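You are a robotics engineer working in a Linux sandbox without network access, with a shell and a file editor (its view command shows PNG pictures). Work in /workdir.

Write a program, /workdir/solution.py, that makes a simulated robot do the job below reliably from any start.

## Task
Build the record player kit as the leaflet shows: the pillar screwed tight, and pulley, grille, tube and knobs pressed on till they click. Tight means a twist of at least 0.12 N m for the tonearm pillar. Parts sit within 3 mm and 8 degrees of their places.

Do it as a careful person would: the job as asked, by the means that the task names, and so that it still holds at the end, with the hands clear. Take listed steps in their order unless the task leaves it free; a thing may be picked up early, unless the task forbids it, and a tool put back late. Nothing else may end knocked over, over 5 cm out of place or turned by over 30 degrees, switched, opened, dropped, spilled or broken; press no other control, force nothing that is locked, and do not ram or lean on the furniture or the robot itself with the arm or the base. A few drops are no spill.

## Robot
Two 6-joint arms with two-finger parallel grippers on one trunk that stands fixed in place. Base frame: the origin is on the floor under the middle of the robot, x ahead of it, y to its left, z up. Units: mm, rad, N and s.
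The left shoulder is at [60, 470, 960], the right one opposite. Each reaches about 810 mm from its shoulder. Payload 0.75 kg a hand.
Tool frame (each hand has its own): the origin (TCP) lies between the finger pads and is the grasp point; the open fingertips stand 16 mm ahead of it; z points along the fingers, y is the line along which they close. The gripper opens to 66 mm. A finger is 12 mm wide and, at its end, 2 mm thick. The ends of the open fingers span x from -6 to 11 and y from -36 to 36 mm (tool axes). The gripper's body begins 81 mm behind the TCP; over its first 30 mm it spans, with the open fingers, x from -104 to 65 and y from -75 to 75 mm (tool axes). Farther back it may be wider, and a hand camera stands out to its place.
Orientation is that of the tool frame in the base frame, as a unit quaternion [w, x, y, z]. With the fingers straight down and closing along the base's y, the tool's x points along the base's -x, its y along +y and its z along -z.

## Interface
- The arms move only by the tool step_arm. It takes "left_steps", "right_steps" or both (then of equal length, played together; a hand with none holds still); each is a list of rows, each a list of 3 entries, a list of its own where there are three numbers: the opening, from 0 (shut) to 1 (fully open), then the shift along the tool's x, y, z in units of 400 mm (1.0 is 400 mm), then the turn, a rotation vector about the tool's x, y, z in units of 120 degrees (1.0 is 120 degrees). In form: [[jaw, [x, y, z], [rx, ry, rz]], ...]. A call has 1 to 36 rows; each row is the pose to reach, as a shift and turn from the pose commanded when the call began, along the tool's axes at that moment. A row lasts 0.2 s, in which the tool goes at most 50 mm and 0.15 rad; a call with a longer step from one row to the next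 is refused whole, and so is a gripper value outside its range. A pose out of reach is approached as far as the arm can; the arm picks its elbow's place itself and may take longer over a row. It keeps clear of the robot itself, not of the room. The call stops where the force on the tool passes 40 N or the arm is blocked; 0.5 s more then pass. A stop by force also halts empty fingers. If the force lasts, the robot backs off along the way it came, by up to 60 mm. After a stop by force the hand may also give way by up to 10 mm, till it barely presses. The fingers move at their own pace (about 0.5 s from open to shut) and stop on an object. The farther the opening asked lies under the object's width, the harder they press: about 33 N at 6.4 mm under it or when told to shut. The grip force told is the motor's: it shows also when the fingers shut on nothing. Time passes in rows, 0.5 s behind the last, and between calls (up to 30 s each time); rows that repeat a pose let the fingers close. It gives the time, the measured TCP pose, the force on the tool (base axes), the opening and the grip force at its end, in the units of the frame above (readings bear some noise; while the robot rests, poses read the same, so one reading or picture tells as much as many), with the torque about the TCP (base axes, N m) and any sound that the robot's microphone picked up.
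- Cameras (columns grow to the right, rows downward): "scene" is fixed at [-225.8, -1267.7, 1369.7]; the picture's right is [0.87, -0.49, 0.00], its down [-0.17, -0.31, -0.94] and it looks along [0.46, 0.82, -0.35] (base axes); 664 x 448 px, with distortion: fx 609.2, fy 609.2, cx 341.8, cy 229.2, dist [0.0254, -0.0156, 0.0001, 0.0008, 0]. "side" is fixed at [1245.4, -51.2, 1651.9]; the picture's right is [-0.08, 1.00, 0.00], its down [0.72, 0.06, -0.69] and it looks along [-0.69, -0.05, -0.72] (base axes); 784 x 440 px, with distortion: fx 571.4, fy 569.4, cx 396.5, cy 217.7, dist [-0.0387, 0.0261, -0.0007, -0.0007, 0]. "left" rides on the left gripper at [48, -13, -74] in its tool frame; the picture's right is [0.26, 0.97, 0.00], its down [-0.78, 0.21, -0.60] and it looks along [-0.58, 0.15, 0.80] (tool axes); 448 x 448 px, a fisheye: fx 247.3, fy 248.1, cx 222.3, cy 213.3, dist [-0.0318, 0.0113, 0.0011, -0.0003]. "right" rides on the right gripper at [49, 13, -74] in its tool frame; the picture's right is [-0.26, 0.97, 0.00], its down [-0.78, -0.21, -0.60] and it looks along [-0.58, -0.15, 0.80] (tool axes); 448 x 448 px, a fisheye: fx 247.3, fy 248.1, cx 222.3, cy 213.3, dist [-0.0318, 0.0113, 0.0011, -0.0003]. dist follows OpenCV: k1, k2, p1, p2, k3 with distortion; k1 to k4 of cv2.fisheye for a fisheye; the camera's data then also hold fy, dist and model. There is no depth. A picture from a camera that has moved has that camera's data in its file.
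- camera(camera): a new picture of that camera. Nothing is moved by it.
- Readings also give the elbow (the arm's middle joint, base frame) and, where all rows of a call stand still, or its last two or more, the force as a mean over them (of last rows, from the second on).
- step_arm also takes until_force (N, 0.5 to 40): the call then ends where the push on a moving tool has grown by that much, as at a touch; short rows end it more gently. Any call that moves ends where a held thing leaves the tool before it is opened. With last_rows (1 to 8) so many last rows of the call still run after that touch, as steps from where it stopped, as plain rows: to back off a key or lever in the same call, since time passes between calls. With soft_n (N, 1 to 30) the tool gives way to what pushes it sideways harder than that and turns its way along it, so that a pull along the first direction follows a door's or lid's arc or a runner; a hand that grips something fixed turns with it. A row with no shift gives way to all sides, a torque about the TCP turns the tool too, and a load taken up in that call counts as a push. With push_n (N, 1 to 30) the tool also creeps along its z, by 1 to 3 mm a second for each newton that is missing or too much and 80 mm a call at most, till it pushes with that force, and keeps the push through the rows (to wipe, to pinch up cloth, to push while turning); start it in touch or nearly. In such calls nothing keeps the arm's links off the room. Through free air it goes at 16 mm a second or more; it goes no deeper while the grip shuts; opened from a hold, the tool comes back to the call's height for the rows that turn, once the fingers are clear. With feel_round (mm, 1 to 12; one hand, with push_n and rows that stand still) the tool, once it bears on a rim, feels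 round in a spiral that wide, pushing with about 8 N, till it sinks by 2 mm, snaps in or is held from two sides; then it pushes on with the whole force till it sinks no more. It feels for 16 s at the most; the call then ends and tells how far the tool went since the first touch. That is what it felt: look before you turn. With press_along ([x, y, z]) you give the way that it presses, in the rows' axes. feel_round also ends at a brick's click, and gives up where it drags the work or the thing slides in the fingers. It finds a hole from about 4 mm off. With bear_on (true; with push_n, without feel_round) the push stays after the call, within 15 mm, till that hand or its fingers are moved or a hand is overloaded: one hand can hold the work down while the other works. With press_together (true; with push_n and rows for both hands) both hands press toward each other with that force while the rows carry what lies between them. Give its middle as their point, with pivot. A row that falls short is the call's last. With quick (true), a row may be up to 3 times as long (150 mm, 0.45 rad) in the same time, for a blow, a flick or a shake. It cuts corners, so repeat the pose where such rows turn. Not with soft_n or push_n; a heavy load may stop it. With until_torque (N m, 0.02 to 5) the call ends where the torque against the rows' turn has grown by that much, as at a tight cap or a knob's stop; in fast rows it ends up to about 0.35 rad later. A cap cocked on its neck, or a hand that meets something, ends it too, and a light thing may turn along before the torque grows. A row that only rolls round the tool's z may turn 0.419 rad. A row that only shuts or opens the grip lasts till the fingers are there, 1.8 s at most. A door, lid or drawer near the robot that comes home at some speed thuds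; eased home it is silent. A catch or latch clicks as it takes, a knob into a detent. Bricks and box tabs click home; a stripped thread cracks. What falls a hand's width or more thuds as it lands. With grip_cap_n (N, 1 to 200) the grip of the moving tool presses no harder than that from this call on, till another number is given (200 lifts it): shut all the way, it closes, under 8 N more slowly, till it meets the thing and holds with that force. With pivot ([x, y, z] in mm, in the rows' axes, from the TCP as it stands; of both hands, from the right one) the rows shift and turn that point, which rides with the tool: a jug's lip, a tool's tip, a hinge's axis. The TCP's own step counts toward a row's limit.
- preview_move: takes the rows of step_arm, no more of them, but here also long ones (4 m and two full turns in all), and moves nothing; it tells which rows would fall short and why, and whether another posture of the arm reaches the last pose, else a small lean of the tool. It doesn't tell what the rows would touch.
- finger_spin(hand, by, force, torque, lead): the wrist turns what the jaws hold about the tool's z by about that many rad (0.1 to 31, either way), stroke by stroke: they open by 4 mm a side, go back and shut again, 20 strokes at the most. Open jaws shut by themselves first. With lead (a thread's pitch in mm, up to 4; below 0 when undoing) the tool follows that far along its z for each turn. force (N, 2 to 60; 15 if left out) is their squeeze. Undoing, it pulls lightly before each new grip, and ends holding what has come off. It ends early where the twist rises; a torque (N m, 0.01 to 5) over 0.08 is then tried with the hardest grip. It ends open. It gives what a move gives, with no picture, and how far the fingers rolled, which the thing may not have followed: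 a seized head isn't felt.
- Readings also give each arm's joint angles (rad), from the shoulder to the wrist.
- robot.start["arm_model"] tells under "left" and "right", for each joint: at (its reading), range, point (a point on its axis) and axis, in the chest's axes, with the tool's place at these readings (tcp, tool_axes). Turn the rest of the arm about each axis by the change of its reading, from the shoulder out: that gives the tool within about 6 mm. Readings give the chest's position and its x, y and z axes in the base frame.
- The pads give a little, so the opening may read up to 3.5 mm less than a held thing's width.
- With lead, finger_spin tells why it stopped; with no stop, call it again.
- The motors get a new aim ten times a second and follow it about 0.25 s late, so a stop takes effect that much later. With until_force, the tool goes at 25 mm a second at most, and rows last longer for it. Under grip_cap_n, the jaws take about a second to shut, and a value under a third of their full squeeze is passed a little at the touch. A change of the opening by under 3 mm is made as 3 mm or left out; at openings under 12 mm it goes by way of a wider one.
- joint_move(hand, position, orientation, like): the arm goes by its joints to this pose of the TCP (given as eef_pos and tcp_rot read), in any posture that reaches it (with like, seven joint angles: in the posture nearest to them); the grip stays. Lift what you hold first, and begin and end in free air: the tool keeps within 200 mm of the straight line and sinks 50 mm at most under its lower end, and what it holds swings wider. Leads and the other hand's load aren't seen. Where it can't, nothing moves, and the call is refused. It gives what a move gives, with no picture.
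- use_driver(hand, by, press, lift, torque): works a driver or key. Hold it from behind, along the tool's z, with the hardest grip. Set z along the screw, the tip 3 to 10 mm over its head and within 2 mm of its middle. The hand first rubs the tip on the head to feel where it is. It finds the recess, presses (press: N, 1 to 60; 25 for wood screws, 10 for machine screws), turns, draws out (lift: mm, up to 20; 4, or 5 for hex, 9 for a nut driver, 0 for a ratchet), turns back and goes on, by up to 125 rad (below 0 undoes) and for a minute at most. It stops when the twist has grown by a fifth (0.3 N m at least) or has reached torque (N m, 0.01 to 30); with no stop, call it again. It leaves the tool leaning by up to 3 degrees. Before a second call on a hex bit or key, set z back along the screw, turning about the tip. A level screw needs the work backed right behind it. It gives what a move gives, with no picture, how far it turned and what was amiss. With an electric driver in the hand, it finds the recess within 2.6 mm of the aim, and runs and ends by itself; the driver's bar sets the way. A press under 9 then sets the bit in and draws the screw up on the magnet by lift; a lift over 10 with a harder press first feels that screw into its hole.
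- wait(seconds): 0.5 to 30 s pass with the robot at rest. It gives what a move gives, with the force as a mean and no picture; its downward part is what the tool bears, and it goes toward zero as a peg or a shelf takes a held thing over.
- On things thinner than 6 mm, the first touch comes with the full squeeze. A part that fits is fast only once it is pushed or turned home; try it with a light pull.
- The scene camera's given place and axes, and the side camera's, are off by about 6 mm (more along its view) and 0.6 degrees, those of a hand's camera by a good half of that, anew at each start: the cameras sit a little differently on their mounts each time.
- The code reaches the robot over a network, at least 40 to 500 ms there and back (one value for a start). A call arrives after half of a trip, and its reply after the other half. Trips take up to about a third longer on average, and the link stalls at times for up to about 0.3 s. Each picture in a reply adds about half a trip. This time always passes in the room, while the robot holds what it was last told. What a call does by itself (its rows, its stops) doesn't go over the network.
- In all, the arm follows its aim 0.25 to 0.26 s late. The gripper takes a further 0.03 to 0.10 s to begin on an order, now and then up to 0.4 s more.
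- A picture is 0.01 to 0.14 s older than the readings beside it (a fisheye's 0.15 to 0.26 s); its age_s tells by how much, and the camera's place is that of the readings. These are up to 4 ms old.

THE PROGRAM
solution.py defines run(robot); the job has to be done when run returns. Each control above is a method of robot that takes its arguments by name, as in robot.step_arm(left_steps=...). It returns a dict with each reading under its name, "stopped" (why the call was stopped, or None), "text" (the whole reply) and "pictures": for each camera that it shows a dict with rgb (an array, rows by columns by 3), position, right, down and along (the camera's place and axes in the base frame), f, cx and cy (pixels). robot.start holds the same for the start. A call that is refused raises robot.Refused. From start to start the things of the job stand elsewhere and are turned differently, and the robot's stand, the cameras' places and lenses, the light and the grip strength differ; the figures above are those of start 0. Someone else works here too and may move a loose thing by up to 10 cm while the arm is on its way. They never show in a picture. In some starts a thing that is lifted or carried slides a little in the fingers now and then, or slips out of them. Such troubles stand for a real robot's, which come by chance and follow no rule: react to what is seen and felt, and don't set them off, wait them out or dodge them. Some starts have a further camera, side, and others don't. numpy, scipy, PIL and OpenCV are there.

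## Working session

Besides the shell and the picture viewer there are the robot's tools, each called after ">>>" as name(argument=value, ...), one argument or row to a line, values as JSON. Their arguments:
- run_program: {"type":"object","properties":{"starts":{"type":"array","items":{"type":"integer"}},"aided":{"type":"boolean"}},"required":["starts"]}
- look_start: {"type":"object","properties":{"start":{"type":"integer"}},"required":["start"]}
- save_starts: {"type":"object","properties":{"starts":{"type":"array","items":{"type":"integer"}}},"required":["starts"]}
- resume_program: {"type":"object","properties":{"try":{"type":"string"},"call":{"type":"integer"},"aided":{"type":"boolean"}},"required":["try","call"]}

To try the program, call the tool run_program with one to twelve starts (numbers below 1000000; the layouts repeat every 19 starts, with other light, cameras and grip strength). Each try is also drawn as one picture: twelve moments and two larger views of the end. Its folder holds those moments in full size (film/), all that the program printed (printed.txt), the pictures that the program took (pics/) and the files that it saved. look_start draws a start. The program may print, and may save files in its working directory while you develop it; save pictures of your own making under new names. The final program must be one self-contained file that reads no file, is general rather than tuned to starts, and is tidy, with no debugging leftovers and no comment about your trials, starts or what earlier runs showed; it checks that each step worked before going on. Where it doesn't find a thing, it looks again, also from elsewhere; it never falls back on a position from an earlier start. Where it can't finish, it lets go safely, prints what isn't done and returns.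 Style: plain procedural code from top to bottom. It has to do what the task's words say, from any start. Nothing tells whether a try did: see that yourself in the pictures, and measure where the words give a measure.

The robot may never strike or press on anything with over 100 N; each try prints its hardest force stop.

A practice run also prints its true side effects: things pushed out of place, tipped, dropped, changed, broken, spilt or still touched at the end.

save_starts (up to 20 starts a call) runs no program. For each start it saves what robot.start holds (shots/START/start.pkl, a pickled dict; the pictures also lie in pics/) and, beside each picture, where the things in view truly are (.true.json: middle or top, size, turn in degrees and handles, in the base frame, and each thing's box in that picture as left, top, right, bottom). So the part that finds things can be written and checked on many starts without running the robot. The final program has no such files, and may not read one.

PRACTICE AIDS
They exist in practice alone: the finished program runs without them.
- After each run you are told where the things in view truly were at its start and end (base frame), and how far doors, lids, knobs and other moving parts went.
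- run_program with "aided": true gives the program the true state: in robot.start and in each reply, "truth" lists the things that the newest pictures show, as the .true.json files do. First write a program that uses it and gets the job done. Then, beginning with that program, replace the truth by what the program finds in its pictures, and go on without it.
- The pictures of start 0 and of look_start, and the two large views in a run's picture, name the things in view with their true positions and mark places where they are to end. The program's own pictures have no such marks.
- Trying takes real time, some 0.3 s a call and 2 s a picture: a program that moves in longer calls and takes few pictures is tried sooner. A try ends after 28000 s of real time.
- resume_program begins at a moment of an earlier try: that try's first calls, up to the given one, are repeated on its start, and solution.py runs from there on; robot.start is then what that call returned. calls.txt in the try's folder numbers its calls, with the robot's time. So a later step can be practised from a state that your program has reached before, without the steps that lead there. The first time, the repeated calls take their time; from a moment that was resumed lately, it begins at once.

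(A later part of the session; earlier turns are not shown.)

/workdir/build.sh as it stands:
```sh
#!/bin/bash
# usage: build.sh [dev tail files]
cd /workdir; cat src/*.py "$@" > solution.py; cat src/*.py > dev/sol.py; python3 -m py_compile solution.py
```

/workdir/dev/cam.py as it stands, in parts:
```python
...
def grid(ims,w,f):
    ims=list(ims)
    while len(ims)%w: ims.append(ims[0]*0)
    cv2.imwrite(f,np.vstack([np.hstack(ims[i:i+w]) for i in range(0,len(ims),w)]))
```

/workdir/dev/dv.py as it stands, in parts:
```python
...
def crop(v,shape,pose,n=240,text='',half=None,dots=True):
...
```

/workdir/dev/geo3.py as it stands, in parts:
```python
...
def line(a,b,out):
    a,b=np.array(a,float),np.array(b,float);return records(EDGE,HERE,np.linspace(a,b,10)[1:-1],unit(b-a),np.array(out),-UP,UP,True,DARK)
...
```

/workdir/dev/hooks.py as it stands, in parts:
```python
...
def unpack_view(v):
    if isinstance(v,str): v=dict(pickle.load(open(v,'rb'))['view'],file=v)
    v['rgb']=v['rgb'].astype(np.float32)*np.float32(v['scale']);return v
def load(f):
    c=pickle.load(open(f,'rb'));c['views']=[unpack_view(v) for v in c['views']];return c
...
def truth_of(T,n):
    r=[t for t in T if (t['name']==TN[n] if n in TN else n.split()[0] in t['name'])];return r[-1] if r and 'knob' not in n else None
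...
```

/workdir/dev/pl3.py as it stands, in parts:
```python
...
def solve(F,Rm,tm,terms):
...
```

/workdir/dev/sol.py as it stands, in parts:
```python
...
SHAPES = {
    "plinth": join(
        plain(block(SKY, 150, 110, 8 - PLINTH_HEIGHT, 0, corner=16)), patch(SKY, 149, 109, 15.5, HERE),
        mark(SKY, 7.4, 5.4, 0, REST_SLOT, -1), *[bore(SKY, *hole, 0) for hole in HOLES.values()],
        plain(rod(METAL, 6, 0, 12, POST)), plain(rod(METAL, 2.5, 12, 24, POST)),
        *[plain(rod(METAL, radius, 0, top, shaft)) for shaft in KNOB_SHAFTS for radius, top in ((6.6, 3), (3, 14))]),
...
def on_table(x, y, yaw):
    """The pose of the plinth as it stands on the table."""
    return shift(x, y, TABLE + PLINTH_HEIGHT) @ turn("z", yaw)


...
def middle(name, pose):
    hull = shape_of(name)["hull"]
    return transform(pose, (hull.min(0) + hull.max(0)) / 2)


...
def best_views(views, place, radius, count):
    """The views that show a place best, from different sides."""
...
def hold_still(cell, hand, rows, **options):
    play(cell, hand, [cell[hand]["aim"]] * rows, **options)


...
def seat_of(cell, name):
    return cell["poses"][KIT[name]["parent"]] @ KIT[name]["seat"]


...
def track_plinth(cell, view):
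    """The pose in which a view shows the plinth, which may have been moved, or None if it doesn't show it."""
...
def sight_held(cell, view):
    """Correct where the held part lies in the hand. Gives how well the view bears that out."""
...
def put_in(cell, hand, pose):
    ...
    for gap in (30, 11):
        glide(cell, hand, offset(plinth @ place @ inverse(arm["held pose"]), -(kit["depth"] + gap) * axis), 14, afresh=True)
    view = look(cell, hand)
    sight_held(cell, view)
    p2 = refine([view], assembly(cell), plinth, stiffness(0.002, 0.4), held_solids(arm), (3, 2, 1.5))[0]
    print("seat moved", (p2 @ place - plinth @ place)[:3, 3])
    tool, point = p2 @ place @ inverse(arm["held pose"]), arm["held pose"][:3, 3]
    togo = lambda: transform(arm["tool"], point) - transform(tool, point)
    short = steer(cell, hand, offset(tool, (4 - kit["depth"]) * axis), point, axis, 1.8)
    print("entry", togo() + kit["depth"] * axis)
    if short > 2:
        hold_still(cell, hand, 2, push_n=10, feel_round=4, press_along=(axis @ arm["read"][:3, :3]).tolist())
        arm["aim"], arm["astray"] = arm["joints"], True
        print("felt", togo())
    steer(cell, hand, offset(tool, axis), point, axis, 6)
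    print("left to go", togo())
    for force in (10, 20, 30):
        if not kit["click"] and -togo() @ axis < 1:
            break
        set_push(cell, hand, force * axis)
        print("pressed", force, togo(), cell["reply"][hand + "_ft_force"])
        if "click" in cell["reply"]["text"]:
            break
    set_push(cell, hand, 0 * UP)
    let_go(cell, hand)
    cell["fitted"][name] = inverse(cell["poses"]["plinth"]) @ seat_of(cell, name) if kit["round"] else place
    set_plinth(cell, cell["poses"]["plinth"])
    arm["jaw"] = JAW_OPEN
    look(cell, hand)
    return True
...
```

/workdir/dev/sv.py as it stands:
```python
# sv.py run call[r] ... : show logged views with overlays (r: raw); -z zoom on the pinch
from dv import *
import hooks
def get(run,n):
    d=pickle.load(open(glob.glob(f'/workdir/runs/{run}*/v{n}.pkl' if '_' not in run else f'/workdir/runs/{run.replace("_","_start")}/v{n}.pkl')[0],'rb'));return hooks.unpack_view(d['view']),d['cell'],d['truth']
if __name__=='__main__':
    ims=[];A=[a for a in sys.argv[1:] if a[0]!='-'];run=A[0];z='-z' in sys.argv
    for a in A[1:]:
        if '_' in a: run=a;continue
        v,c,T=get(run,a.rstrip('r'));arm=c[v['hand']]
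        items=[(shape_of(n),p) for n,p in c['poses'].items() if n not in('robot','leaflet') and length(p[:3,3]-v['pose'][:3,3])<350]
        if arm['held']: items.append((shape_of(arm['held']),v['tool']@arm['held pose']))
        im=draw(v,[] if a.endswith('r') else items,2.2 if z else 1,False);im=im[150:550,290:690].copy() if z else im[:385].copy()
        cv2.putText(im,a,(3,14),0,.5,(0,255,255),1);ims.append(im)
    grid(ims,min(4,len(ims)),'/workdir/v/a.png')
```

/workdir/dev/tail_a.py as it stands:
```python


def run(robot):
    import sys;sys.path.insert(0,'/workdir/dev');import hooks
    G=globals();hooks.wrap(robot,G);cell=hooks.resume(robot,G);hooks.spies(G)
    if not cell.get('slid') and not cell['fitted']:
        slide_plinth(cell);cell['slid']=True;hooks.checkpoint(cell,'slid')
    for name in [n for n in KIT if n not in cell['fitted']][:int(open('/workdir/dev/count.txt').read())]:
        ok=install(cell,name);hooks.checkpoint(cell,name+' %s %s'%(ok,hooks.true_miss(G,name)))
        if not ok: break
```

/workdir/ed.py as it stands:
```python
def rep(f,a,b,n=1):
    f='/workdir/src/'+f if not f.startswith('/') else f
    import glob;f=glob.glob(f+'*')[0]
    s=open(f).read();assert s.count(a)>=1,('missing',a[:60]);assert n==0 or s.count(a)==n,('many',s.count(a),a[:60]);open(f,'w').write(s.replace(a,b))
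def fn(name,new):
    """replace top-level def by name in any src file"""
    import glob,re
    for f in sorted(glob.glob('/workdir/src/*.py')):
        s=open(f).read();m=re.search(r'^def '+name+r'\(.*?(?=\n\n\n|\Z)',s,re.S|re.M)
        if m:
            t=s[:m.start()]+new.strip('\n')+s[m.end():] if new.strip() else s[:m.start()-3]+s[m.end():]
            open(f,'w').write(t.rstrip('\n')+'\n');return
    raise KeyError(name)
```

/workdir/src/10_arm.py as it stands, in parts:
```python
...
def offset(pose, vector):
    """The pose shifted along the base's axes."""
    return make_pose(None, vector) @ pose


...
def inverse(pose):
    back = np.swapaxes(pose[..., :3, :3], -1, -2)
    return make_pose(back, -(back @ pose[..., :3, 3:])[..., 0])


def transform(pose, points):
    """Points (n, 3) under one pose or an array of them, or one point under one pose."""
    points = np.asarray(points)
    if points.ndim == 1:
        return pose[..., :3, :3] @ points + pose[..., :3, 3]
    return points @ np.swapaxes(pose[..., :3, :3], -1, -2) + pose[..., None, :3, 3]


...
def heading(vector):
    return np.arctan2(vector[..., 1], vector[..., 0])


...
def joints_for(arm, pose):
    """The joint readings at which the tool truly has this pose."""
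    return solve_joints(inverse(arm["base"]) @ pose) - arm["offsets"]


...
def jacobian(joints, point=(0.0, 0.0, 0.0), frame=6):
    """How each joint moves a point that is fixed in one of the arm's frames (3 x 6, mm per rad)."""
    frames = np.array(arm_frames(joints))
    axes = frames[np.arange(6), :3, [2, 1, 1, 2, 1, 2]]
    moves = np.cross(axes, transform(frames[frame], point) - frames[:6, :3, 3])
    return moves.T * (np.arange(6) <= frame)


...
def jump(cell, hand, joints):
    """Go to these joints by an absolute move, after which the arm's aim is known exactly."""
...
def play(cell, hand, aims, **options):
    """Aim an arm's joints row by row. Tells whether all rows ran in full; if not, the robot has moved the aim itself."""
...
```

View /workdir/v/a.png

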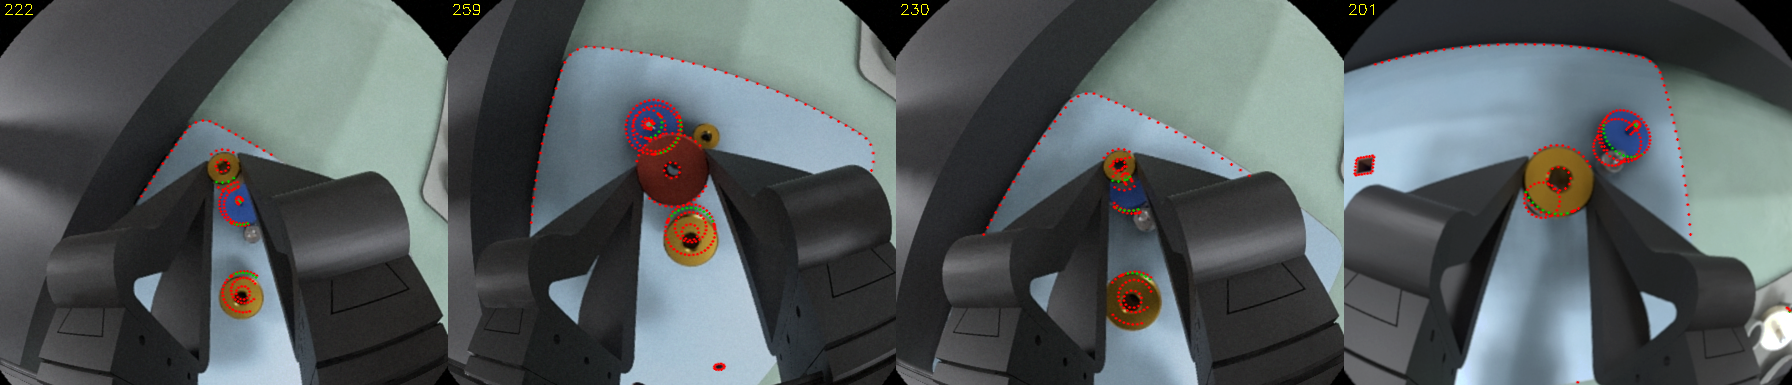

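```bash
cd /workdir/dev && python3 - <<'E'
s=open('sv.py').read();i=s.index('def get');j=s.index('if __name')
s=s[:i]+'''def get(run,n):
    "the last logged view at or before call n"
    F=glob.glob(f'/workdir/runs/{run}*/v*.pkl' if '_' not in run else f'/workdir/runs/{run.replace("_","_start")}/v*.pkl');N=lambda f:int(f.split('/v')[-1][:-4])
    d=pickle.load(open(max([f for f in F if N(f)<=int(n)],key=N),'rb'));return hooks.unpack_view(d['view']),d['cell'],d['truth']
'''+s[j:];open('sv.py','w').write(s)
E
python3 - <<'E'
from sv import *
ims=[]
for s in(3,4,10):
    cell=hooks.load(f'cell{s}.pkl');p=pickle.load(open(f'found{s}.pkl','rb'))['bush']
    for v in best_views(cell['views'],middle('bush',p),20,2): ims.append(crop(v,SHAPES['bush'],p,250,str(s)))
for run,n in(('018',195),('018',201),('018',225),('018',242),('018',284),('012',209)):
    v,c,T=get(run,n);ims.append(crop(v,SHAPES['bush'],c['poses'].get('bush',seat_of(c,'bush')),250,str(n),dots=n in(195,),half=30))
grid(ims,6,'/workdir/v/a.png')
E
```

```text
(no output)
```

View /workdir/v/a.png

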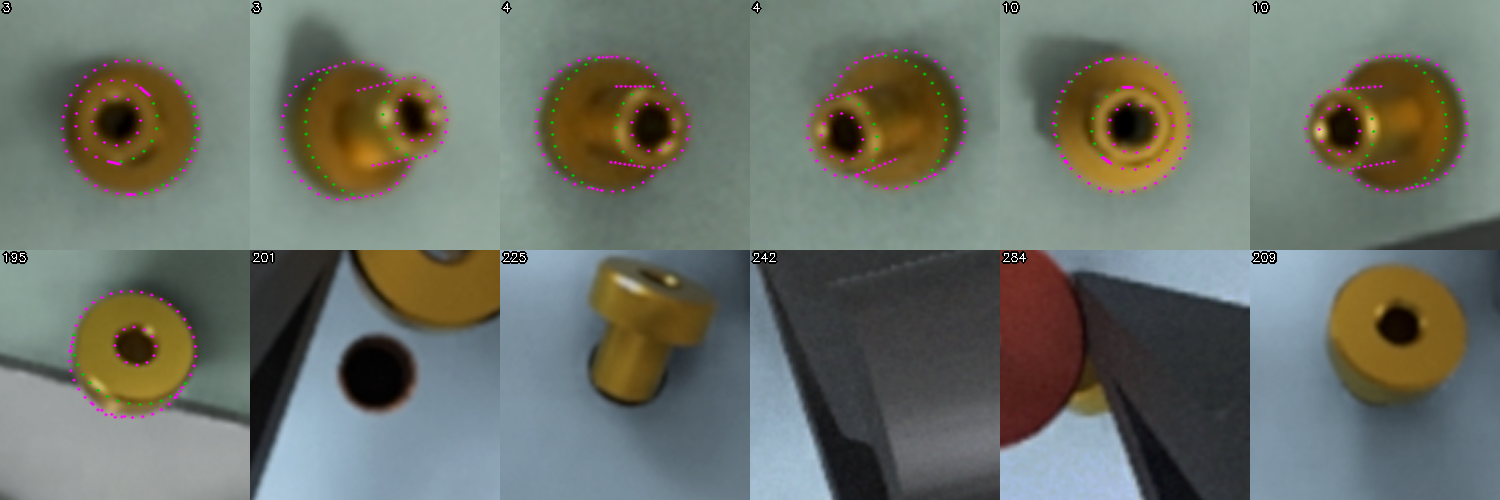

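```bash
cd /workdir/dev && cat > t12.py <<'E'
# held part relative to plinth: estimate vs truth
from sv import *
def chk(run,n):
    v,c,T=get(run,n);arm=c[v['hand']];name=arm['held']
    if not name: return
    sight_held(c,v);p=track_plinth(c,v);t,tp=hooks.truth_of(T.values(),name),hooks.truth_of(T.values(),'plinth')
    if p is None or not t or not tp: return print(n,name,'-')
    rel=inverse(p)@v['tool']@arm['held pose'];e=middle(name,rel);tr=transform(inverse(on_table(*tp['centre'][:2],heading(p[:3,0]))),np.array(t['centre']))
    print(n,name,'est-true',e-tr,'tilt %.1f/%s'%(np.degrees(np.arccos(rel[2,2])),t['tilt']),'plinth z %.1f'%transform(p,e*[1,1,0])[2],'held z err %.1f'%(transform(p,e)[2]-t['centre'][2]))
for run in sys.argv[1:]:
    for n in sorted(int(f.split('/v')[-1][:-4]) for f in glob.glob(f'/workdir/runs/{run}*/v*.pkl')): chk(run,n)
E
python3 t12.py 012 018
```

```text
173 motor est-true [ 0.1 -0.   0.2] tilt 1.2/3 plinth z 779.9 held z err 0.1
176 motor est-true [ 0.7  0.4 -0.4] tilt 0.2/2 plinth z 779.9 held z err -0.5
198 bush est-true [-0.7 -1.4 -5.2] tilt 1.6/3 plinth z 780.0 held z err -5.3
201 bush est-true [-0.5 -1.9 -5.1] tilt 0.7/2 plinth z 780.0 held z err -5.1
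226 pulley est-true [-2.   1.7 -2.6] tilt 2.1/1 plinth z 782.0 held z err -0.7
230 pulley est-true [-2.6  0.4 -3.8] tilt 0.9/3 plinth z 782.5 held z err -1.3
256 idler est-true [-0.3  0.7 -1.3] tilt 0.9/1 plinth z 780.2 held z err -1.1
259 idler -
201 bush est-true [-0.8 -1.7 -4.4] tilt 0.9/1 plinth z 779.8 held z err -4.6
205 bush est-true [-0.5 -1.1 -4.6] tilt 1.8/2 plinth z 780.1 held z err -4.5
242 pulley est-true [-0.4  0.5 -1.1] tilt 3.1/0 plinth z 780.4 held z err -0.7
246 pulley -
284 idler est-true [ 0.8 -0.4 -1.1] tilt 1.1/1 plinth z 780.3 held z err -0.8
288 idler est-true [ 1.2  0.1 -1. ] tilt 0.9/1 plinth z 779.8 held z err -1.2
326 hub est-true [0.8 0.5 0.5] tilt 1.2/1 plinth z 779.7 held z err 0.2
330 hub est-true [1.  0.3 0.4] tilt 0.6/1 plinth z 779.9 held z err 0.3
375 platter -
```

```bash
cd /workdir && python3 - <<'E'
from ed import *
fn('steer','''
def steer(cell, hand, goal, point, axis, pace):
    """Edge a point of the tool along an axis to its goal, a step at a time, while the wrist keeps it in line.
    It gives up where the tool falls behind, as at a touch. Gives how far the point still has to go."""
    arm, ease, across = cell[hand], np.array([0, 0, 0.02, 1, 1, 0]), np.eye(3) - np.outer(axis, axis)
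    miss = transform(goal, point) - transform(arm["tool"], point)
    due = miss @ axis
    while 0.6 < miss @ axis < due + 6:
        stride = np.clip(miss @ axis, 1.5, pace)
        moves = across @ jacobian(arm["joints"] + arm["offsets"], point)
        sideways = 0.45 * ease * (np.linalg.solve(moves * ease @ moves.T + 200 * np.eye(3), across @ miss) @ moves)
        onward = joints_for(arm, offset(arm["tool"], stride * axis)) - arm["joints"]
        due -= stride if play(cell, hand, [arm["aim"] + onward + np.clip(sideways, -0.01, 0.01)]) else np.inf
        miss = transform(goal, point) - transform(arm["tool"], point)
    return miss @ axis
''')
rep('70','''    short = steer(cell, hand, offset(tool, (4 - kit["depth"]) * axis), point, axis, 1.8)
    print("entry", togo() + kit["depth"] * axis)
    if short > 2:
''','''    short = steer(cell, hand, offset(tool, (2 - kit["depth"]) * axis), point, axis, 1.8)
    print("entry", togo() + kit["depth"] * axis)
    if short < 1:
        steer(cell, hand, offset(tool, axis), point, axis, 3.5)
    if -togo() @ axis > max(kit["depth"] - 7, 4):
        print("blocked", togo() + kit["depth"] * axis, cell["reply"][hand + "_ft_force"])
''')
rep('70','''        print("felt", togo())
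    steer(cell, hand, offset(tool, axis), point, axis, 6)
''','''        print("felt", togo(), cell["reply"][hand + "_ft_force"], cell["reply"]["clock"])
        hold_still(cell, hand, 2)
        print("after", togo(), cell["reply"][hand + "_ft_force"])
        jump(cell, hand, arm["joints"])
        print("jumped", togo(), cell["reply"][hand + "_ft_force"])
''')
rep('70','if "click" in cell["reply"]["text"]:','if cell["reply"].get("heard"):')
E
echo 8 > dev/count.txt; ./build.sh dev/tail_a.py
```

```text
(no output)
```

>>> resume_program(
  try="012_start0",
  call=186,
  aided=true,
)

```text
start 0: the program crashed; ended at 475 s after 176 calls; force stops 0; side effects: player platter is still touched; picture: runs/019_start0/film.png
truly, at the start (base frame, mm): player plinth middle [550.0, 70.0, 772.0], turned -90.0 degrees; brass bearing bush middle [514.0, 237.0, 752.0], turned -27.0 degrees; small motor middle [444.0, 231.0, 755.0], turned -3.0 degrees; rubber idler wheel middle [511.0, -314.0, 751.0], turned -91.0 degrees; drive hub middle [447.0, 339.0, 770.0], turned 48.0 degrees; turntable platter middle [600.0, 380.0, 765.0], turned 0.0 degrees; singles adapter middle [440.0, -333.0, 751.0], turned -90.0 degrees; forked arm rest middle [590.0, -210.0, 782.0], turned -90.0 degrees; tonearm middle [547.0, -145.0, 764.0], turned -90.0 degrees; counterweight middle [519.0, -92.0, 749.0], turned -11.0 degrees; pickup cartridge middle [569.0, -262.0, 758.0], turned -180.0 degrees; small speaker middle [724.0, -314.0, 755.0], turned 152.0 degrees; motor pulley middle [623.0, -220.0, 753.0], turned 31.0 degrees; tonearm pillar middle [690.0, -222.0, 757.0], turned 114.0 degrees; speaker grille middle [590.0, -333.0, 753.0], turned -90.0 degrees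; amplifier tube middle [681.0, -156.0, 756.0], turned 51.0 degrees
truly, at the end (base frame, mm): player plinth middle [294.0, 42.0, 772.0], turned -91.0 degrees; brass bearing bush middle [295.0, 97.0, 777.0], turned -162.0 degrees; small motor middle [260.0, 148.0, 781.0], turned -75.0 degrees; rubber idler wheel middle [278.0, 135.0, 798.0], turned 77.0 degrees; drive hub middle [295.0, 96.0, 800.0], turned -79.0 degrees; turntable platter middle [179.0, -12.0, 865.0], turned -151.0 degrees; singles adapter middle [440.0, -333.0, 751.0], turned -90.0 degrees; forked arm rest middle [590.0, -210.0, 782.0], turned -90.0 degrees; tonearm middle [547.0, -145.0, 764.0], turned -90.0 degrees; counterweight middle [518.0, -94.0, 749.0], turned -10.0 degrees; pickup cartridge middle [569.0, -262.0, 758.0], turned -180.0 degrees; small speaker middle [724.0, -314.0, 755.0], turned 152.0 degrees; motor pulley middle [260.0, 147.0, 798.0], turned 84.0 degrees; tonearm pillar middle [690.0, -222.0, 757.0], turned 114.0 degrees; speaker grille middle [590.0, -333.0, 753.0], turned -90.0 degrees; amplifier tube middle [681.0, -156.0, 756.0], turned 51.0 degrees
307, cpu 1, real 62
  #225 plan_pick pulley right w14 pitch 45 cost 0.9+0.9
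  #236 reach_in miss [0.1 1.9 0.5] width 12.8
  #240 held 0.26 moved [-0.  -3.1 -0.  -0.  -0.   0.4] width 12.8
  #244 held 0.30 moved [ 0.   1.2  0.  -0.4 -0.   0.8] width 12.8
seat moved [-0.1 -0.3  0.1]
entry [-0.3 -0.2 -1.4]
left to go [-0.4  1.  -0.6]
pressed 10 [-0.3  1.3 -0.8] [-2.4, -4.3, 4.9]
pressed 20 [-0.3  1.2 -1. ] [2.1, 2.5, 7.0]
pressed 30 [ 0.3 -0.2 -0.6] [4.3, 12.3, 8.9]
== pulley True TRUE [-104.4  -35.8   18. ] tilt 0: call 264, clock 355, cpu 2, real 119
  #265 plan_pick idler right w30 pitch 22 cost 0.2+0.2
  #276 reach_in miss [-0.3  0.7  1.7] width 28.8
  #280 held 0.70 moved [-0.  -0.7  0.   0.8  0.1 -1.7] width 28.8
  #284 held 0.55 moved [-0.  -1.5 -0.   0.   0.  -0.1] width 28.8
seat moved [ 0.2 -0.   0.1]
entry [ 0.8  0.5 -1.8]
left to go [-0.   0.3 -0. ]
== idler True TRUE [-92.7 -17.6  18. ] tilt 0: call 304, clock 403, cpu 3, real 173
  #305 plan_pick hub left w50 pitch 22 cost 0.2+0.2
  #316 reach_in miss [-0.2  0.3  1. ] width 48.4
  #320 held 0.47 moved [ 0.1  1.  -0.   1.   0.1 -1.3] width 48.4
  #324 held 0.48 moved [-0.2  0.2 -0.1  0.   0.1 -0.1] width 48.4
seat moved [ 0.1 -0.3  0.3]
entry [ 0.7 -0.1 -2.3]
left to go [-1.  -0.1  7.4]
pressed 10 [-0.9 -0.2  7. ] [-1.4, 0.9, 10.5]
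pressed 20 [-0.2 -1.   4.6] [-1.9, 4.3, 16.5]
pressed 30 [ 0.4 -1.   1.1] [-2.9, 4.1, 28.0]
== hub True TRUE [-54.    0.1  20. ] tilt 0: call 346, clock 453, cpu 4, real 236
  #347 plan_pick platter left w43 pitch 0 cost 0.6+0.0
  #358 reach_in miss [-0.1  0.   2. ] width 43.9
  #362 held 0.57 moved [-0.3 -0.2 -0.5  0.3  0.2 -2.4] width 43.9
Traceback (most recent call last):
  File "solution.py", line 1612, in run
    ok=install(cell,name);hooks.checkpoint(cell,name+' %s %s'%(ok,hooks.true_miss(G,name)))
  File "solution.py", line 1589, in install
    elif put_in(cell, hand, pose):
         ~~~~~~^^^^^^^^^^^^^^^^^^
  File "solution.py", line 1536, in put_in
    glide(cell, hand, offset(plinth @ place @ inverse(arm["held pose"]), -(kit["depth"] + gap) * axis), 14, afresh=True)
                             ~~~~~~~^~~~~~~
ValueError: matmul: Input operand 0 does not have enough dimensions (has 0, gufunc core with signature (n?,k),(k,m?)->(n?,m?) requires 1)
```

```bash
cd /workdir && grep -v "held 0\|seat moved\|reach_in" runs/019_start0/printed.txt | cut -c1-300 | head -50
```

```text
resume /workdir/runs/012_start0/ck186.pkl 186 0.3
  #186 plan_pick bush left w28 pitch 45 cost 0.3+0.6
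entry [-0.6  0.5 -1.5]
blocked [-0.1 -0.4 -3.7] [-1.0, 0.9, 8.9]
  #215 step_arm {'stopped': 'stopped in row 2 (left hand): it sank and bears again, or is held from two sides; the commanded pose is now the measured one', 'the left tool went since the first touch': [-0.3, 0.8, -6.8], 'stopped in row 2 (left hand)': 'it sank and bears again, or is held from two sid
  #215 the left tool went since the first touch: [-0.3, 0.8, -6.8] | stopped in row 2 (left hand): it sank and bears again, or is held from two sides; the commanded pose is now the measured one
felt [-0.5  0.4  7.4] [-2.9, 3.2, -1.1] 297.4
after [-0.5  0.4  7.4] [-3.3, 3.3, -1.1]
jumped [-0.5  0.4  7.4] [0.1, -1.0, -2.0]
left to go [-0.5  0.4  7.4]
pressed 10 [-0.4  0.4  7.3] [-1.4, 3.6, 11.1]
pressed 20 [ 1.  -0.5  4.7] [-0.6, 4.4, 19.6]
pressed 30 [ 2.8 -0.9  1.6] [-3.6, 9.0, 33.9]
== bush True TRUE [-55.   1.   4.] tilt 8: call 224, clock 307, cpu 1, real 62
  #225 plan_pick pulley right w14 pitch 45 cost 0.9+0.9
entry [-0.3 -0.2 -1.4]
left to go [-0.4  1.  -0.6]
pressed 10 [-0.3  1.3 -0.8] [-2.4, -4.3, 4.9]
pressed 20 [-0.3  1.2 -1. ] [2.1, 2.5, 7.0]
pressed 30 [ 0.3 -0.2 -0.6] [4.3, 12.3, 8.9]
== pulley True TRUE [-104.4  -35.8   18. ] tilt 0: call 264, clock 355, cpu 2, real 119
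  #265 plan_pick idler right w30 pitch 22 cost 0.2+0.2
entry [ 0.8  0.5 -1.8]
left to go [-0.   0.3 -0. ]
== idler True TRUE [-92.7 -17.6  18. ] tilt 0: call 304, clock 403, cpu 3, real 173
  #305 plan_pick hub left w50 pitch 22 cost 0.2+0.2
entry [ 0.7 -0.1 -2.3]
left to go [-1.  -0.1  7.4]
pressed 10 [-0.9 -0.2  7. ] [-1.4, 0.9, 10.5]
pressed 20 [-0.2 -1.   4.6] [-1.9, 4.3, 16.5]
pressed 30 [ 0.4 -1.   1.1] [-2.9, 4.1, 28.0]
== hub True TRUE [-54.    0.1  20. ] tilt 0: call 346, clock 453, cpu 4, real 236
  #347 plan_pick platter left w43 pitch 0 cost 0.6+0.0
Traceback (most recent call last):
  File "solution.py", line 1612, in run
    ok=install(cell,name);hooks.checkpoint(cell,name+' %s %s'%(ok,hooks.true_miss(G,name)))
  File "solution.py", line 1589, in install
    elif put_in(cell, hand, pose):
         ~~~~~~^^^^^^^^^^^^^^^^^^
  File "solution.py", line 1536, in put_in
    glide(cell, hand, offset(plinth @ place @ inverse(arm["held pose"]), -(kit["depth"] + gap) * axis), 14, afresh=True)
                             ~~~~~~~^~~~~~~
ValueError: matmul: Input operand 0 does not have enough dimensions (has 0, gufunc core with signature (n?,k),(k,m?)->(n?,m?) requires 1)
```

```bash
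cd /workdir && ls && wc -l src/*.py && cat build.sh && cat ed.py && cat src/10_arm.py
```

```text
__pycache__
build.sh
dev
ed.py
pics
rect.py
runs
shots
solution.py
src
start0
up.py
v
  288 src/10_arm.py
  135 src/20_shapes.py
  130 src/25_kit.py
  225 src/30_vision.py
   89 src/40_calibration.py
  174 src/45_finding.py
  165 src/50_moving.py
  163 src/60_planning.py
  222 src/70_handling.py
   12 src/90_run.py
 1603 total
#!/bin/bash
# usage: build.sh [dev tail files]
cd /workdir; cat src/*.py "$@" > solution.py; cat src/*.py > dev/sol.py; python3 -m py_compile solution.py
def rep(f,a,b,n=1):
    f='/workdir/src/'+f if not f.startswith('/') else f
    import glob;f=glob.glob(f+'*')[0]
    s=open(f).read();assert s.count(a)>=1,('missing',a[:60]);assert n==0 or s.count(a)==n,('many',s.count(a),a[:60]);open(f,'w').write(s.replace(a,b))
def fn(name,new):
    """replace top-level def by name in any src file"""
    import glob,re
    for f in sorted(glob.glob('/workdir/src/*.py')):
        s=open(f).read();m=re.search(r'^def '+name+r'\(.*?(?=\n\n\n|\Z)',s,re.S|re.M)
        if m:
            t=s[:m.start()]+new.strip('\n')+s[m.end():] if new.strip() else s[:m.start()-3]+s[m.end():]
            open(f,'w').write(t.rstrip('\n')+'\n');return
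    raise KeyError(name)
"""Builds the record player kit in the order of its leaflet.

The hand cameras are calibrated on the plinth, the parts are found by fitting their outlines, and the
plinth is slid into reach. Each part is then picked up, stood upright or handed over where that is
needed, put in its place and checked. Units are mm, rad and N; poses are 4 x 4 matrices.
"""
import itertools

import cv2
import numpy as np
from scipy.spatial.transform import Rotation

HANDS = ("left", "right")
UP = np.array([0.0, 0.0, 1.0])


# ---------------------------------------------------------------- poses

def make_pose(rotation=None, place=(0.0, 0.0, 0.0)):
    """One pose or an array of them, from rotation matrices and places."""
    rotation = np.eye(3) if rotation is None else np.asarray(rotation)
    place = np.asarray(place, float)
    pose = np.zeros(np.broadcast_shapes(rotation.shape[:-2], place.shape[:-1]) + (4, 4))
    pose[..., :3, :3] = rotation
    pose[..., :3, 3] = place
    pose[..., 3, 3] = 1.0
    return pose


def shift(x, y, z):
    return make_pose(None, np.stack(np.broadcast_arrays(x, y, z), -1))


def offset(pose, vector):
    """The pose shifted along the base's axes."""
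    return make_pose(None, vector) @ pose


def turn(axis, angle):
    """Rotation about "x", "y" or "z", for one angle or an array of them."""
    angle = np.asarray(angle, float)
    i, j = {"x": (1, 2), "y": (2, 0), "z": (0, 1)}[axis]
    pose = np.tile(np.eye(4), angle.shape + (1, 1))
    pose[..., i, i] = pose[..., j, j] = np.cos(angle)
    pose[..., j, i] = np.sin(angle)
    pose[..., i, j] = -np.sin(angle)
    return pose


def from_twist(twist):
    """The pose given by a rotation vector and a shift."""
    return make_pose(cv2.Rodrigues(np.array(twist[:3], float))[0], twist[3:6])


def to_twist(pose):
    return np.concatenate([Rotation.from_matrix(pose[..., :3, :3]).as_rotvec(), pose[..., :3, 3]], -1)


def inverse(pose):
    back = np.swapaxes(pose[..., :3, :3], -1, -2)
    return make_pose(back, -(back @ pose[..., :3, 3:])[..., 0])


def transform(pose, points):
    """Points (n, 3) under one pose or an array of them, or one point under one pose."""
    points = np.asarray(points)
    if points.ndim == 1:
        return pose[..., :3, :3] @ points + pose[..., :3, 3]
    return points @ np.swapaxes(pose[..., :3, :3], -1, -2) + pose[..., None, :3, 3]


def dot(a, b):
    return np.einsum("...i,...i->...", a, b)


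def length(vector):
    return np.sqrt(dot(vector, vector))


def unit(vector):
    return vector / (length(vector)[..., None] + 1e-9)


def heading(vector):
    return np.arctan2(vector[..., 1], vector[..., 0])


def wrap(angle):
    return (angle + np.pi) % (2 * np.pi) - np.pi


def tool_pose(place, bearing=0.0, lean=0.0, spin=0.0, roll=0.0):
    """Fingers down, then leaning toward the bearing and spun about their own axis."""
    return (make_pose(None, place) @ turn("z", bearing) @ turn("y", np.pi - np.asarray(lean))
            @ turn("x", roll) @ turn("z", spin))


# ---------------------------------------------------------------- arm model

UPPER_ARM, ELBOW_CROOK, FOREARM, HAND = np.hypot(300, 60), np.arctan2(60, 300), 300.0, 199.6
JOINT_LOW = np.array([-2.0, -0.9, 0.33, -2.3, 0.3, -2.8])
JOINT_HIGH = np.array([2.0, 1.205, 2.7, 2.3, 2.1, 2.8])
JOINT_FRICTION = np.array([4.0, 13.0, 9.0, 2.5, 3.0, 5.0]) / 1000    # rad by which a joint trails its aim
JOINT_SAG = np.array([0.0, 2.8, 3.3, 13.0, 13.0, 60.0]) / 1000        # rad per N m of the arm's own weight
JOINT_STIFFNESS = np.array([43.0, 265.0, 227.0, 78.0, 37.0, 10.4])    # N m per rad
PINCH = np.array([2.5, 0.0, 10.0])                                    # the middle of the fingertips in the tool's frame


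def arm_frames(joints):
    """The frames of the six joints and of the tool, seen from the shoulder."""
    q = np.moveaxis(np.asarray(joints), -1, 0)
    links = (turn("z", q[0]), turn("y", q[1]), shift(60, 0, 300) @ turn("y", q[2]),
             shift(0, 0, FOREARM) @ turn("z", q[3]), turn("y", q[4]), turn("z", q[5]), shift(0, 0, HAND))
    return list(itertools.accumulate(links, np.matmul))


def solve_joints(pose):
    """The joints that give a tool pose seen from the shoulder; a straight arm where it is too far."""
    wrist = pose[..., :3, 3] - HAND * pose[..., :3, 2]
    bend = np.arccos(np.clip((dot(wrist, wrist) - UPPER_ARM ** 2 - FOREARM ** 2) / (2 * UPPER_ARM * FOREARM), -1, 1))
    rise = (np.arctan2(length(wrist[..., :2]), wrist[..., 2])
            - np.arctan2(FOREARM * np.sin(bend), UPPER_ARM + FOREARM * np.cos(bend)))
    rest = turn("y", -rise - bend) @ turn("z", -heading(wrist)) @ pose
    return np.stack([heading(wrist), rise - ELBOW_CROOK, bend + ELBOW_CROOK, heading(rest[..., :3, 2]),
                     np.arccos(np.clip(rest[..., 2, 2], -1, 1)), np.arctan2(rest[..., 2, 1], -rest[..., 2, 0])], -1)


def tool_at(arm, joints):
    """Where the tool truly is at these joint readings."""
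    return arm["base"] @ arm_frames(joints + arm["offsets"])[-1]


def joints_for(arm, pose):
    """The joint readings at which the tool truly has this pose."""
    return solve_joints(inverse(arm["base"]) @ pose) - arm["offsets"]


def within_limits(joints):
    """Whether the joints are in range, with the hand's housing clear of the forearm."""
    folded = (joints[..., 4] > 1.7) & (np.abs(joints[..., 5]) > 2.2)
    return np.all((joints > JOINT_LOW) & (joints < JOINT_HIGH), -1) & ~folded


def jacobian(joints, point=(0.0, 0.0, 0.0), frame=6):
    """How each joint moves a point that is fixed in one of the arm's frames (3 x 6, mm per rad)."""
    frames = np.array(arm_frames(joints))
    axes = frames[np.arange(6), :3, [2, 1, 1, 2, 1, 2]]
    moves = np.cross(axes, transform(frames[frame], point) - frames[:6, :3, 3])
    return moves.T * (np.arange(6) <= frame)


def sag(arm, joints):
    """How far the joints must be aimed past their readings to bear the arm's weight and to give its push."""
    weights = ((7.8, (36, 0, 180), 1), (7.4, (0, 0, 150), 2), (8.8, (-5, 0, 80), 5))
    own = sum(weight * jacobian(joints, point, frame)[2] for weight, point, frame in weights)
    return (own * JOINT_SAG + arm["push"] @ jacobian(joints + arm["offsets"], PINCH) / JOINT_STIFFNESS) / 1000


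# ---------------------------------------------------------------- motion

JAW_OPEN = 66.0


def read_pose(reply, hand):
    w, x, y, z = reply[hand + "_tcp_rot"]
    return make_pose(Rotation.from_quat([x, y, z, w]).as_matrix(), reply[hand + "_eef_pos"])


def camera_pose(picture):
    axes = np.array([picture["right"], picture["down"], picture["along"]]).T
    return make_pose(Rotation.from_matrix(axes).as_matrix(), picture["position"])


def new_arm(robot, hand):
    """What is known of an arm before it is calibrated."""
    start = robot.start
    shoulder = make_pose(None, np.round(np.add(start["chest position"], start["arm_model"][hand]["point"][1])))
    picture = start["pictures"].get(hand) or robot.camera(camera=hand)["pictures"][hand]
    mount = inverse(read_pose(start, hand)) @ camera_pose(picture)
    return {"hand": hand, "shoulder": shoulder, "given_mount": mount, "base": shoulder, "mount": mount,
            "offsets": np.zeros(6), "errors": np.zeros(17), "jaw": JAW_OPEN, "push": np.zeros(3),
            "way": np.zeros(6), "gain": 0.003, "held": None, "parked": True}


def note_readings(cell, reply):
    cell["reply"] = reply
    for hand in HANDS:
        arm = cell[hand]
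        arm["read"] = read_pose(reply, hand)
        arm["joints"] = solve_joints(inverse(arm["shoulder"]) @ arm["read"])
        arm["tool"] = tool_at(arm, arm["joints"])
        arm["width"] = reply[hand + "_gripper_width"]


def jump(cell, hand, joints):
    """Go to these joints by an absolute move, after which the arm's aim is known exactly."""
    arm = cell[hand]
    aim = joints + sag(arm, joints)
    pose = arm["shoulder"] @ arm_frames(aim)[-1]
    x, y, z, w = Rotation.from_matrix(pose[:3, :3]).as_quat().tolist()
    mirror = np.array([-1, 1, 1, -1, 1, -1]) if hand == "left" else 1
    reply = cell["robot"].joint_move(hand=hand, position=pose[:3, 3].tolist(), orientation=[w, x, y, z],
                                     like=np.insert(aim * mirror, 2, 0.0).tolist())
    arm["aim"], arm["way"], arm["astray"] = aim, np.sign(joints - arm["joints"]), False
    note_readings(cell, reply)


def short_steps(start, aims):
    """The aims, with more between them where a step is longer than a row may be."""
    steps, ahead = [start], list(aims)[::-1]
    while ahead:
        move = to_twist(inverse(arm_frames(steps[-1])[-1]) @ arm_frames(ahead[-1])[-1])
        if length(move[:3]) < 0.146 and length(move[3:]) < 49:
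            steps.append(ahead.pop())
        else:
            ahead.append((steps[-1] + ahead[-1]) / 2)
    return np.array(steps[1:])


def play(cell, hand, aims, **options):
    """Aim an arm's joints row by row. Tells whether all rows ran in full; if not, the robot has moved the aim itself."""
    arm = cell[hand]
    steps = short_steps(arm["aim"], np.clip(aims, JOINT_LOW - 0.2, JOINT_HIGH + [0.2, 0.01, 0.2, 0.2, 0.08, 0.2]))
    for chunk in np.array_split(steps, -(-len(steps) // 36)):
        moves = to_twist(inverse(arm_frames(arm["aim"])[-1]) @ arm_frames(chunk)[-1])
        rows = [[float(np.clip(arm["jaw"] / JAW_OPEN, 0, 1)), (move[3:] / 400).tolist(), (move[:3] / np.radians(120)).tolist()]
                for move in moves]
        arm["aim"] = chunk[-1]
        note_readings(cell, cell["robot"].step_arm(**{hand + "_steps": rows}, **options))
        if cell["reply"]["stopped"] or "out of reach" in cell["reply"]["text"]:
            arm["aim"], arm["astray"] = arm["joints"], True
            return False
    return True


def aims_along(arm, path, afresh=False):
    """The aims that lead the joints along a path in spite of their sag and friction. Unless they start afresh,
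    they keep whatever lead the aim has on the joints beyond these two."""
    aims, last = [], arm["joints"]
    lead = 0 if afresh else arm["aim"] - last - sag(arm, last) - JOINT_FRICTION * arm["way"]
    for joints in path:
        arm["way"] = np.clip(arm["way"] + (joints - last) / 0.0004, -1, 1)
        aims.append(joints + lead + sag(arm, joints) + JOINT_FRICTION * arm["way"])
        last = joints
    return aims


def paced(path, pace):
    """Rows along a finely given path of joints, up to pace mm long, that start and end gently."""
    poses = arm_frames(path)[-1]
    moves = to_twist(inverse(poses[:-1]) @ poses[1:])
    clock = np.r_[0, np.cumsum(np.maximum(length(moves[:, :3]) / 0.135, length(moves[:, 3:]) / pace) + 1e-9)]
    rows = np.arange(1, int(clock[-1]) + 4)
    speeds = np.minimum(np.minimum(rows / 2, (rows[::-1] / 3) ** 2), 1)
    return np.transpose([np.interp(np.cumsum(speeds) / speeds.sum() * clock[-1], clock, joint) for joint in path.T])


def straight_path(arm, goal, count=21):
    """Joints along the straight way from where the tool is to a goal."""
    twist = to_twist(inverse(arm["tool"]) @ goal)
    return joints_for(arm, np.array([arm["tool"] @ from_twist(twist * share) for share in np.linspace(0, 1, count)]))


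def glide(cell, hand, goal, pace=20, afresh=False):
    """Lead the tool straight to a pose. Tells whether nothing stopped it."""
    arm = cell[hand]
    return play(cell, hand, aims_along(arm, paced(straight_path(arm, goal), pace), afresh))


def steer(cell, hand, goal, point, axis, pace):
    """Edge a point of the tool along an axis to its goal, a step at a time, while the wrist keeps it in line.
    It gives up where the tool falls behind, as at a touch. Gives how far the point still has to go."""
    arm, ease, across = cell[hand], np.array([0, 0, 0.02, 1, 1, 0]), np.eye(3) - np.outer(axis, axis)
    miss = transform(goal, point) - transform(arm["tool"], point)
    due = miss @ axis
    while 0.6 < miss @ axis < due + 6:
        stride = np.clip(miss @ axis, 1.5, pace)
        moves = across @ jacobian(arm["joints"] + arm["offsets"], point)
        sideways = 0.45 * ease * (np.linalg.solve(moves * ease @ moves.T + 200 * np.eye(3), across @ miss) @ moves)
        onward = joints_for(arm, offset(arm["tool"], stride * axis)) - arm["joints"]
        due -= stride if play(cell, hand, [arm["aim"] + onward + np.clip(sideways, -0.01, 0.01)]) else np.inf
        miss = transform(goal, point) - transform(arm["tool"], point)
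    return miss @ axis


def park_joints(arm):
    side = np.sign(arm["shoulder"][1, 3])
    return joints_for(arm, tool_pose([350, 520 * side, 1000], 0.17 * side))
```

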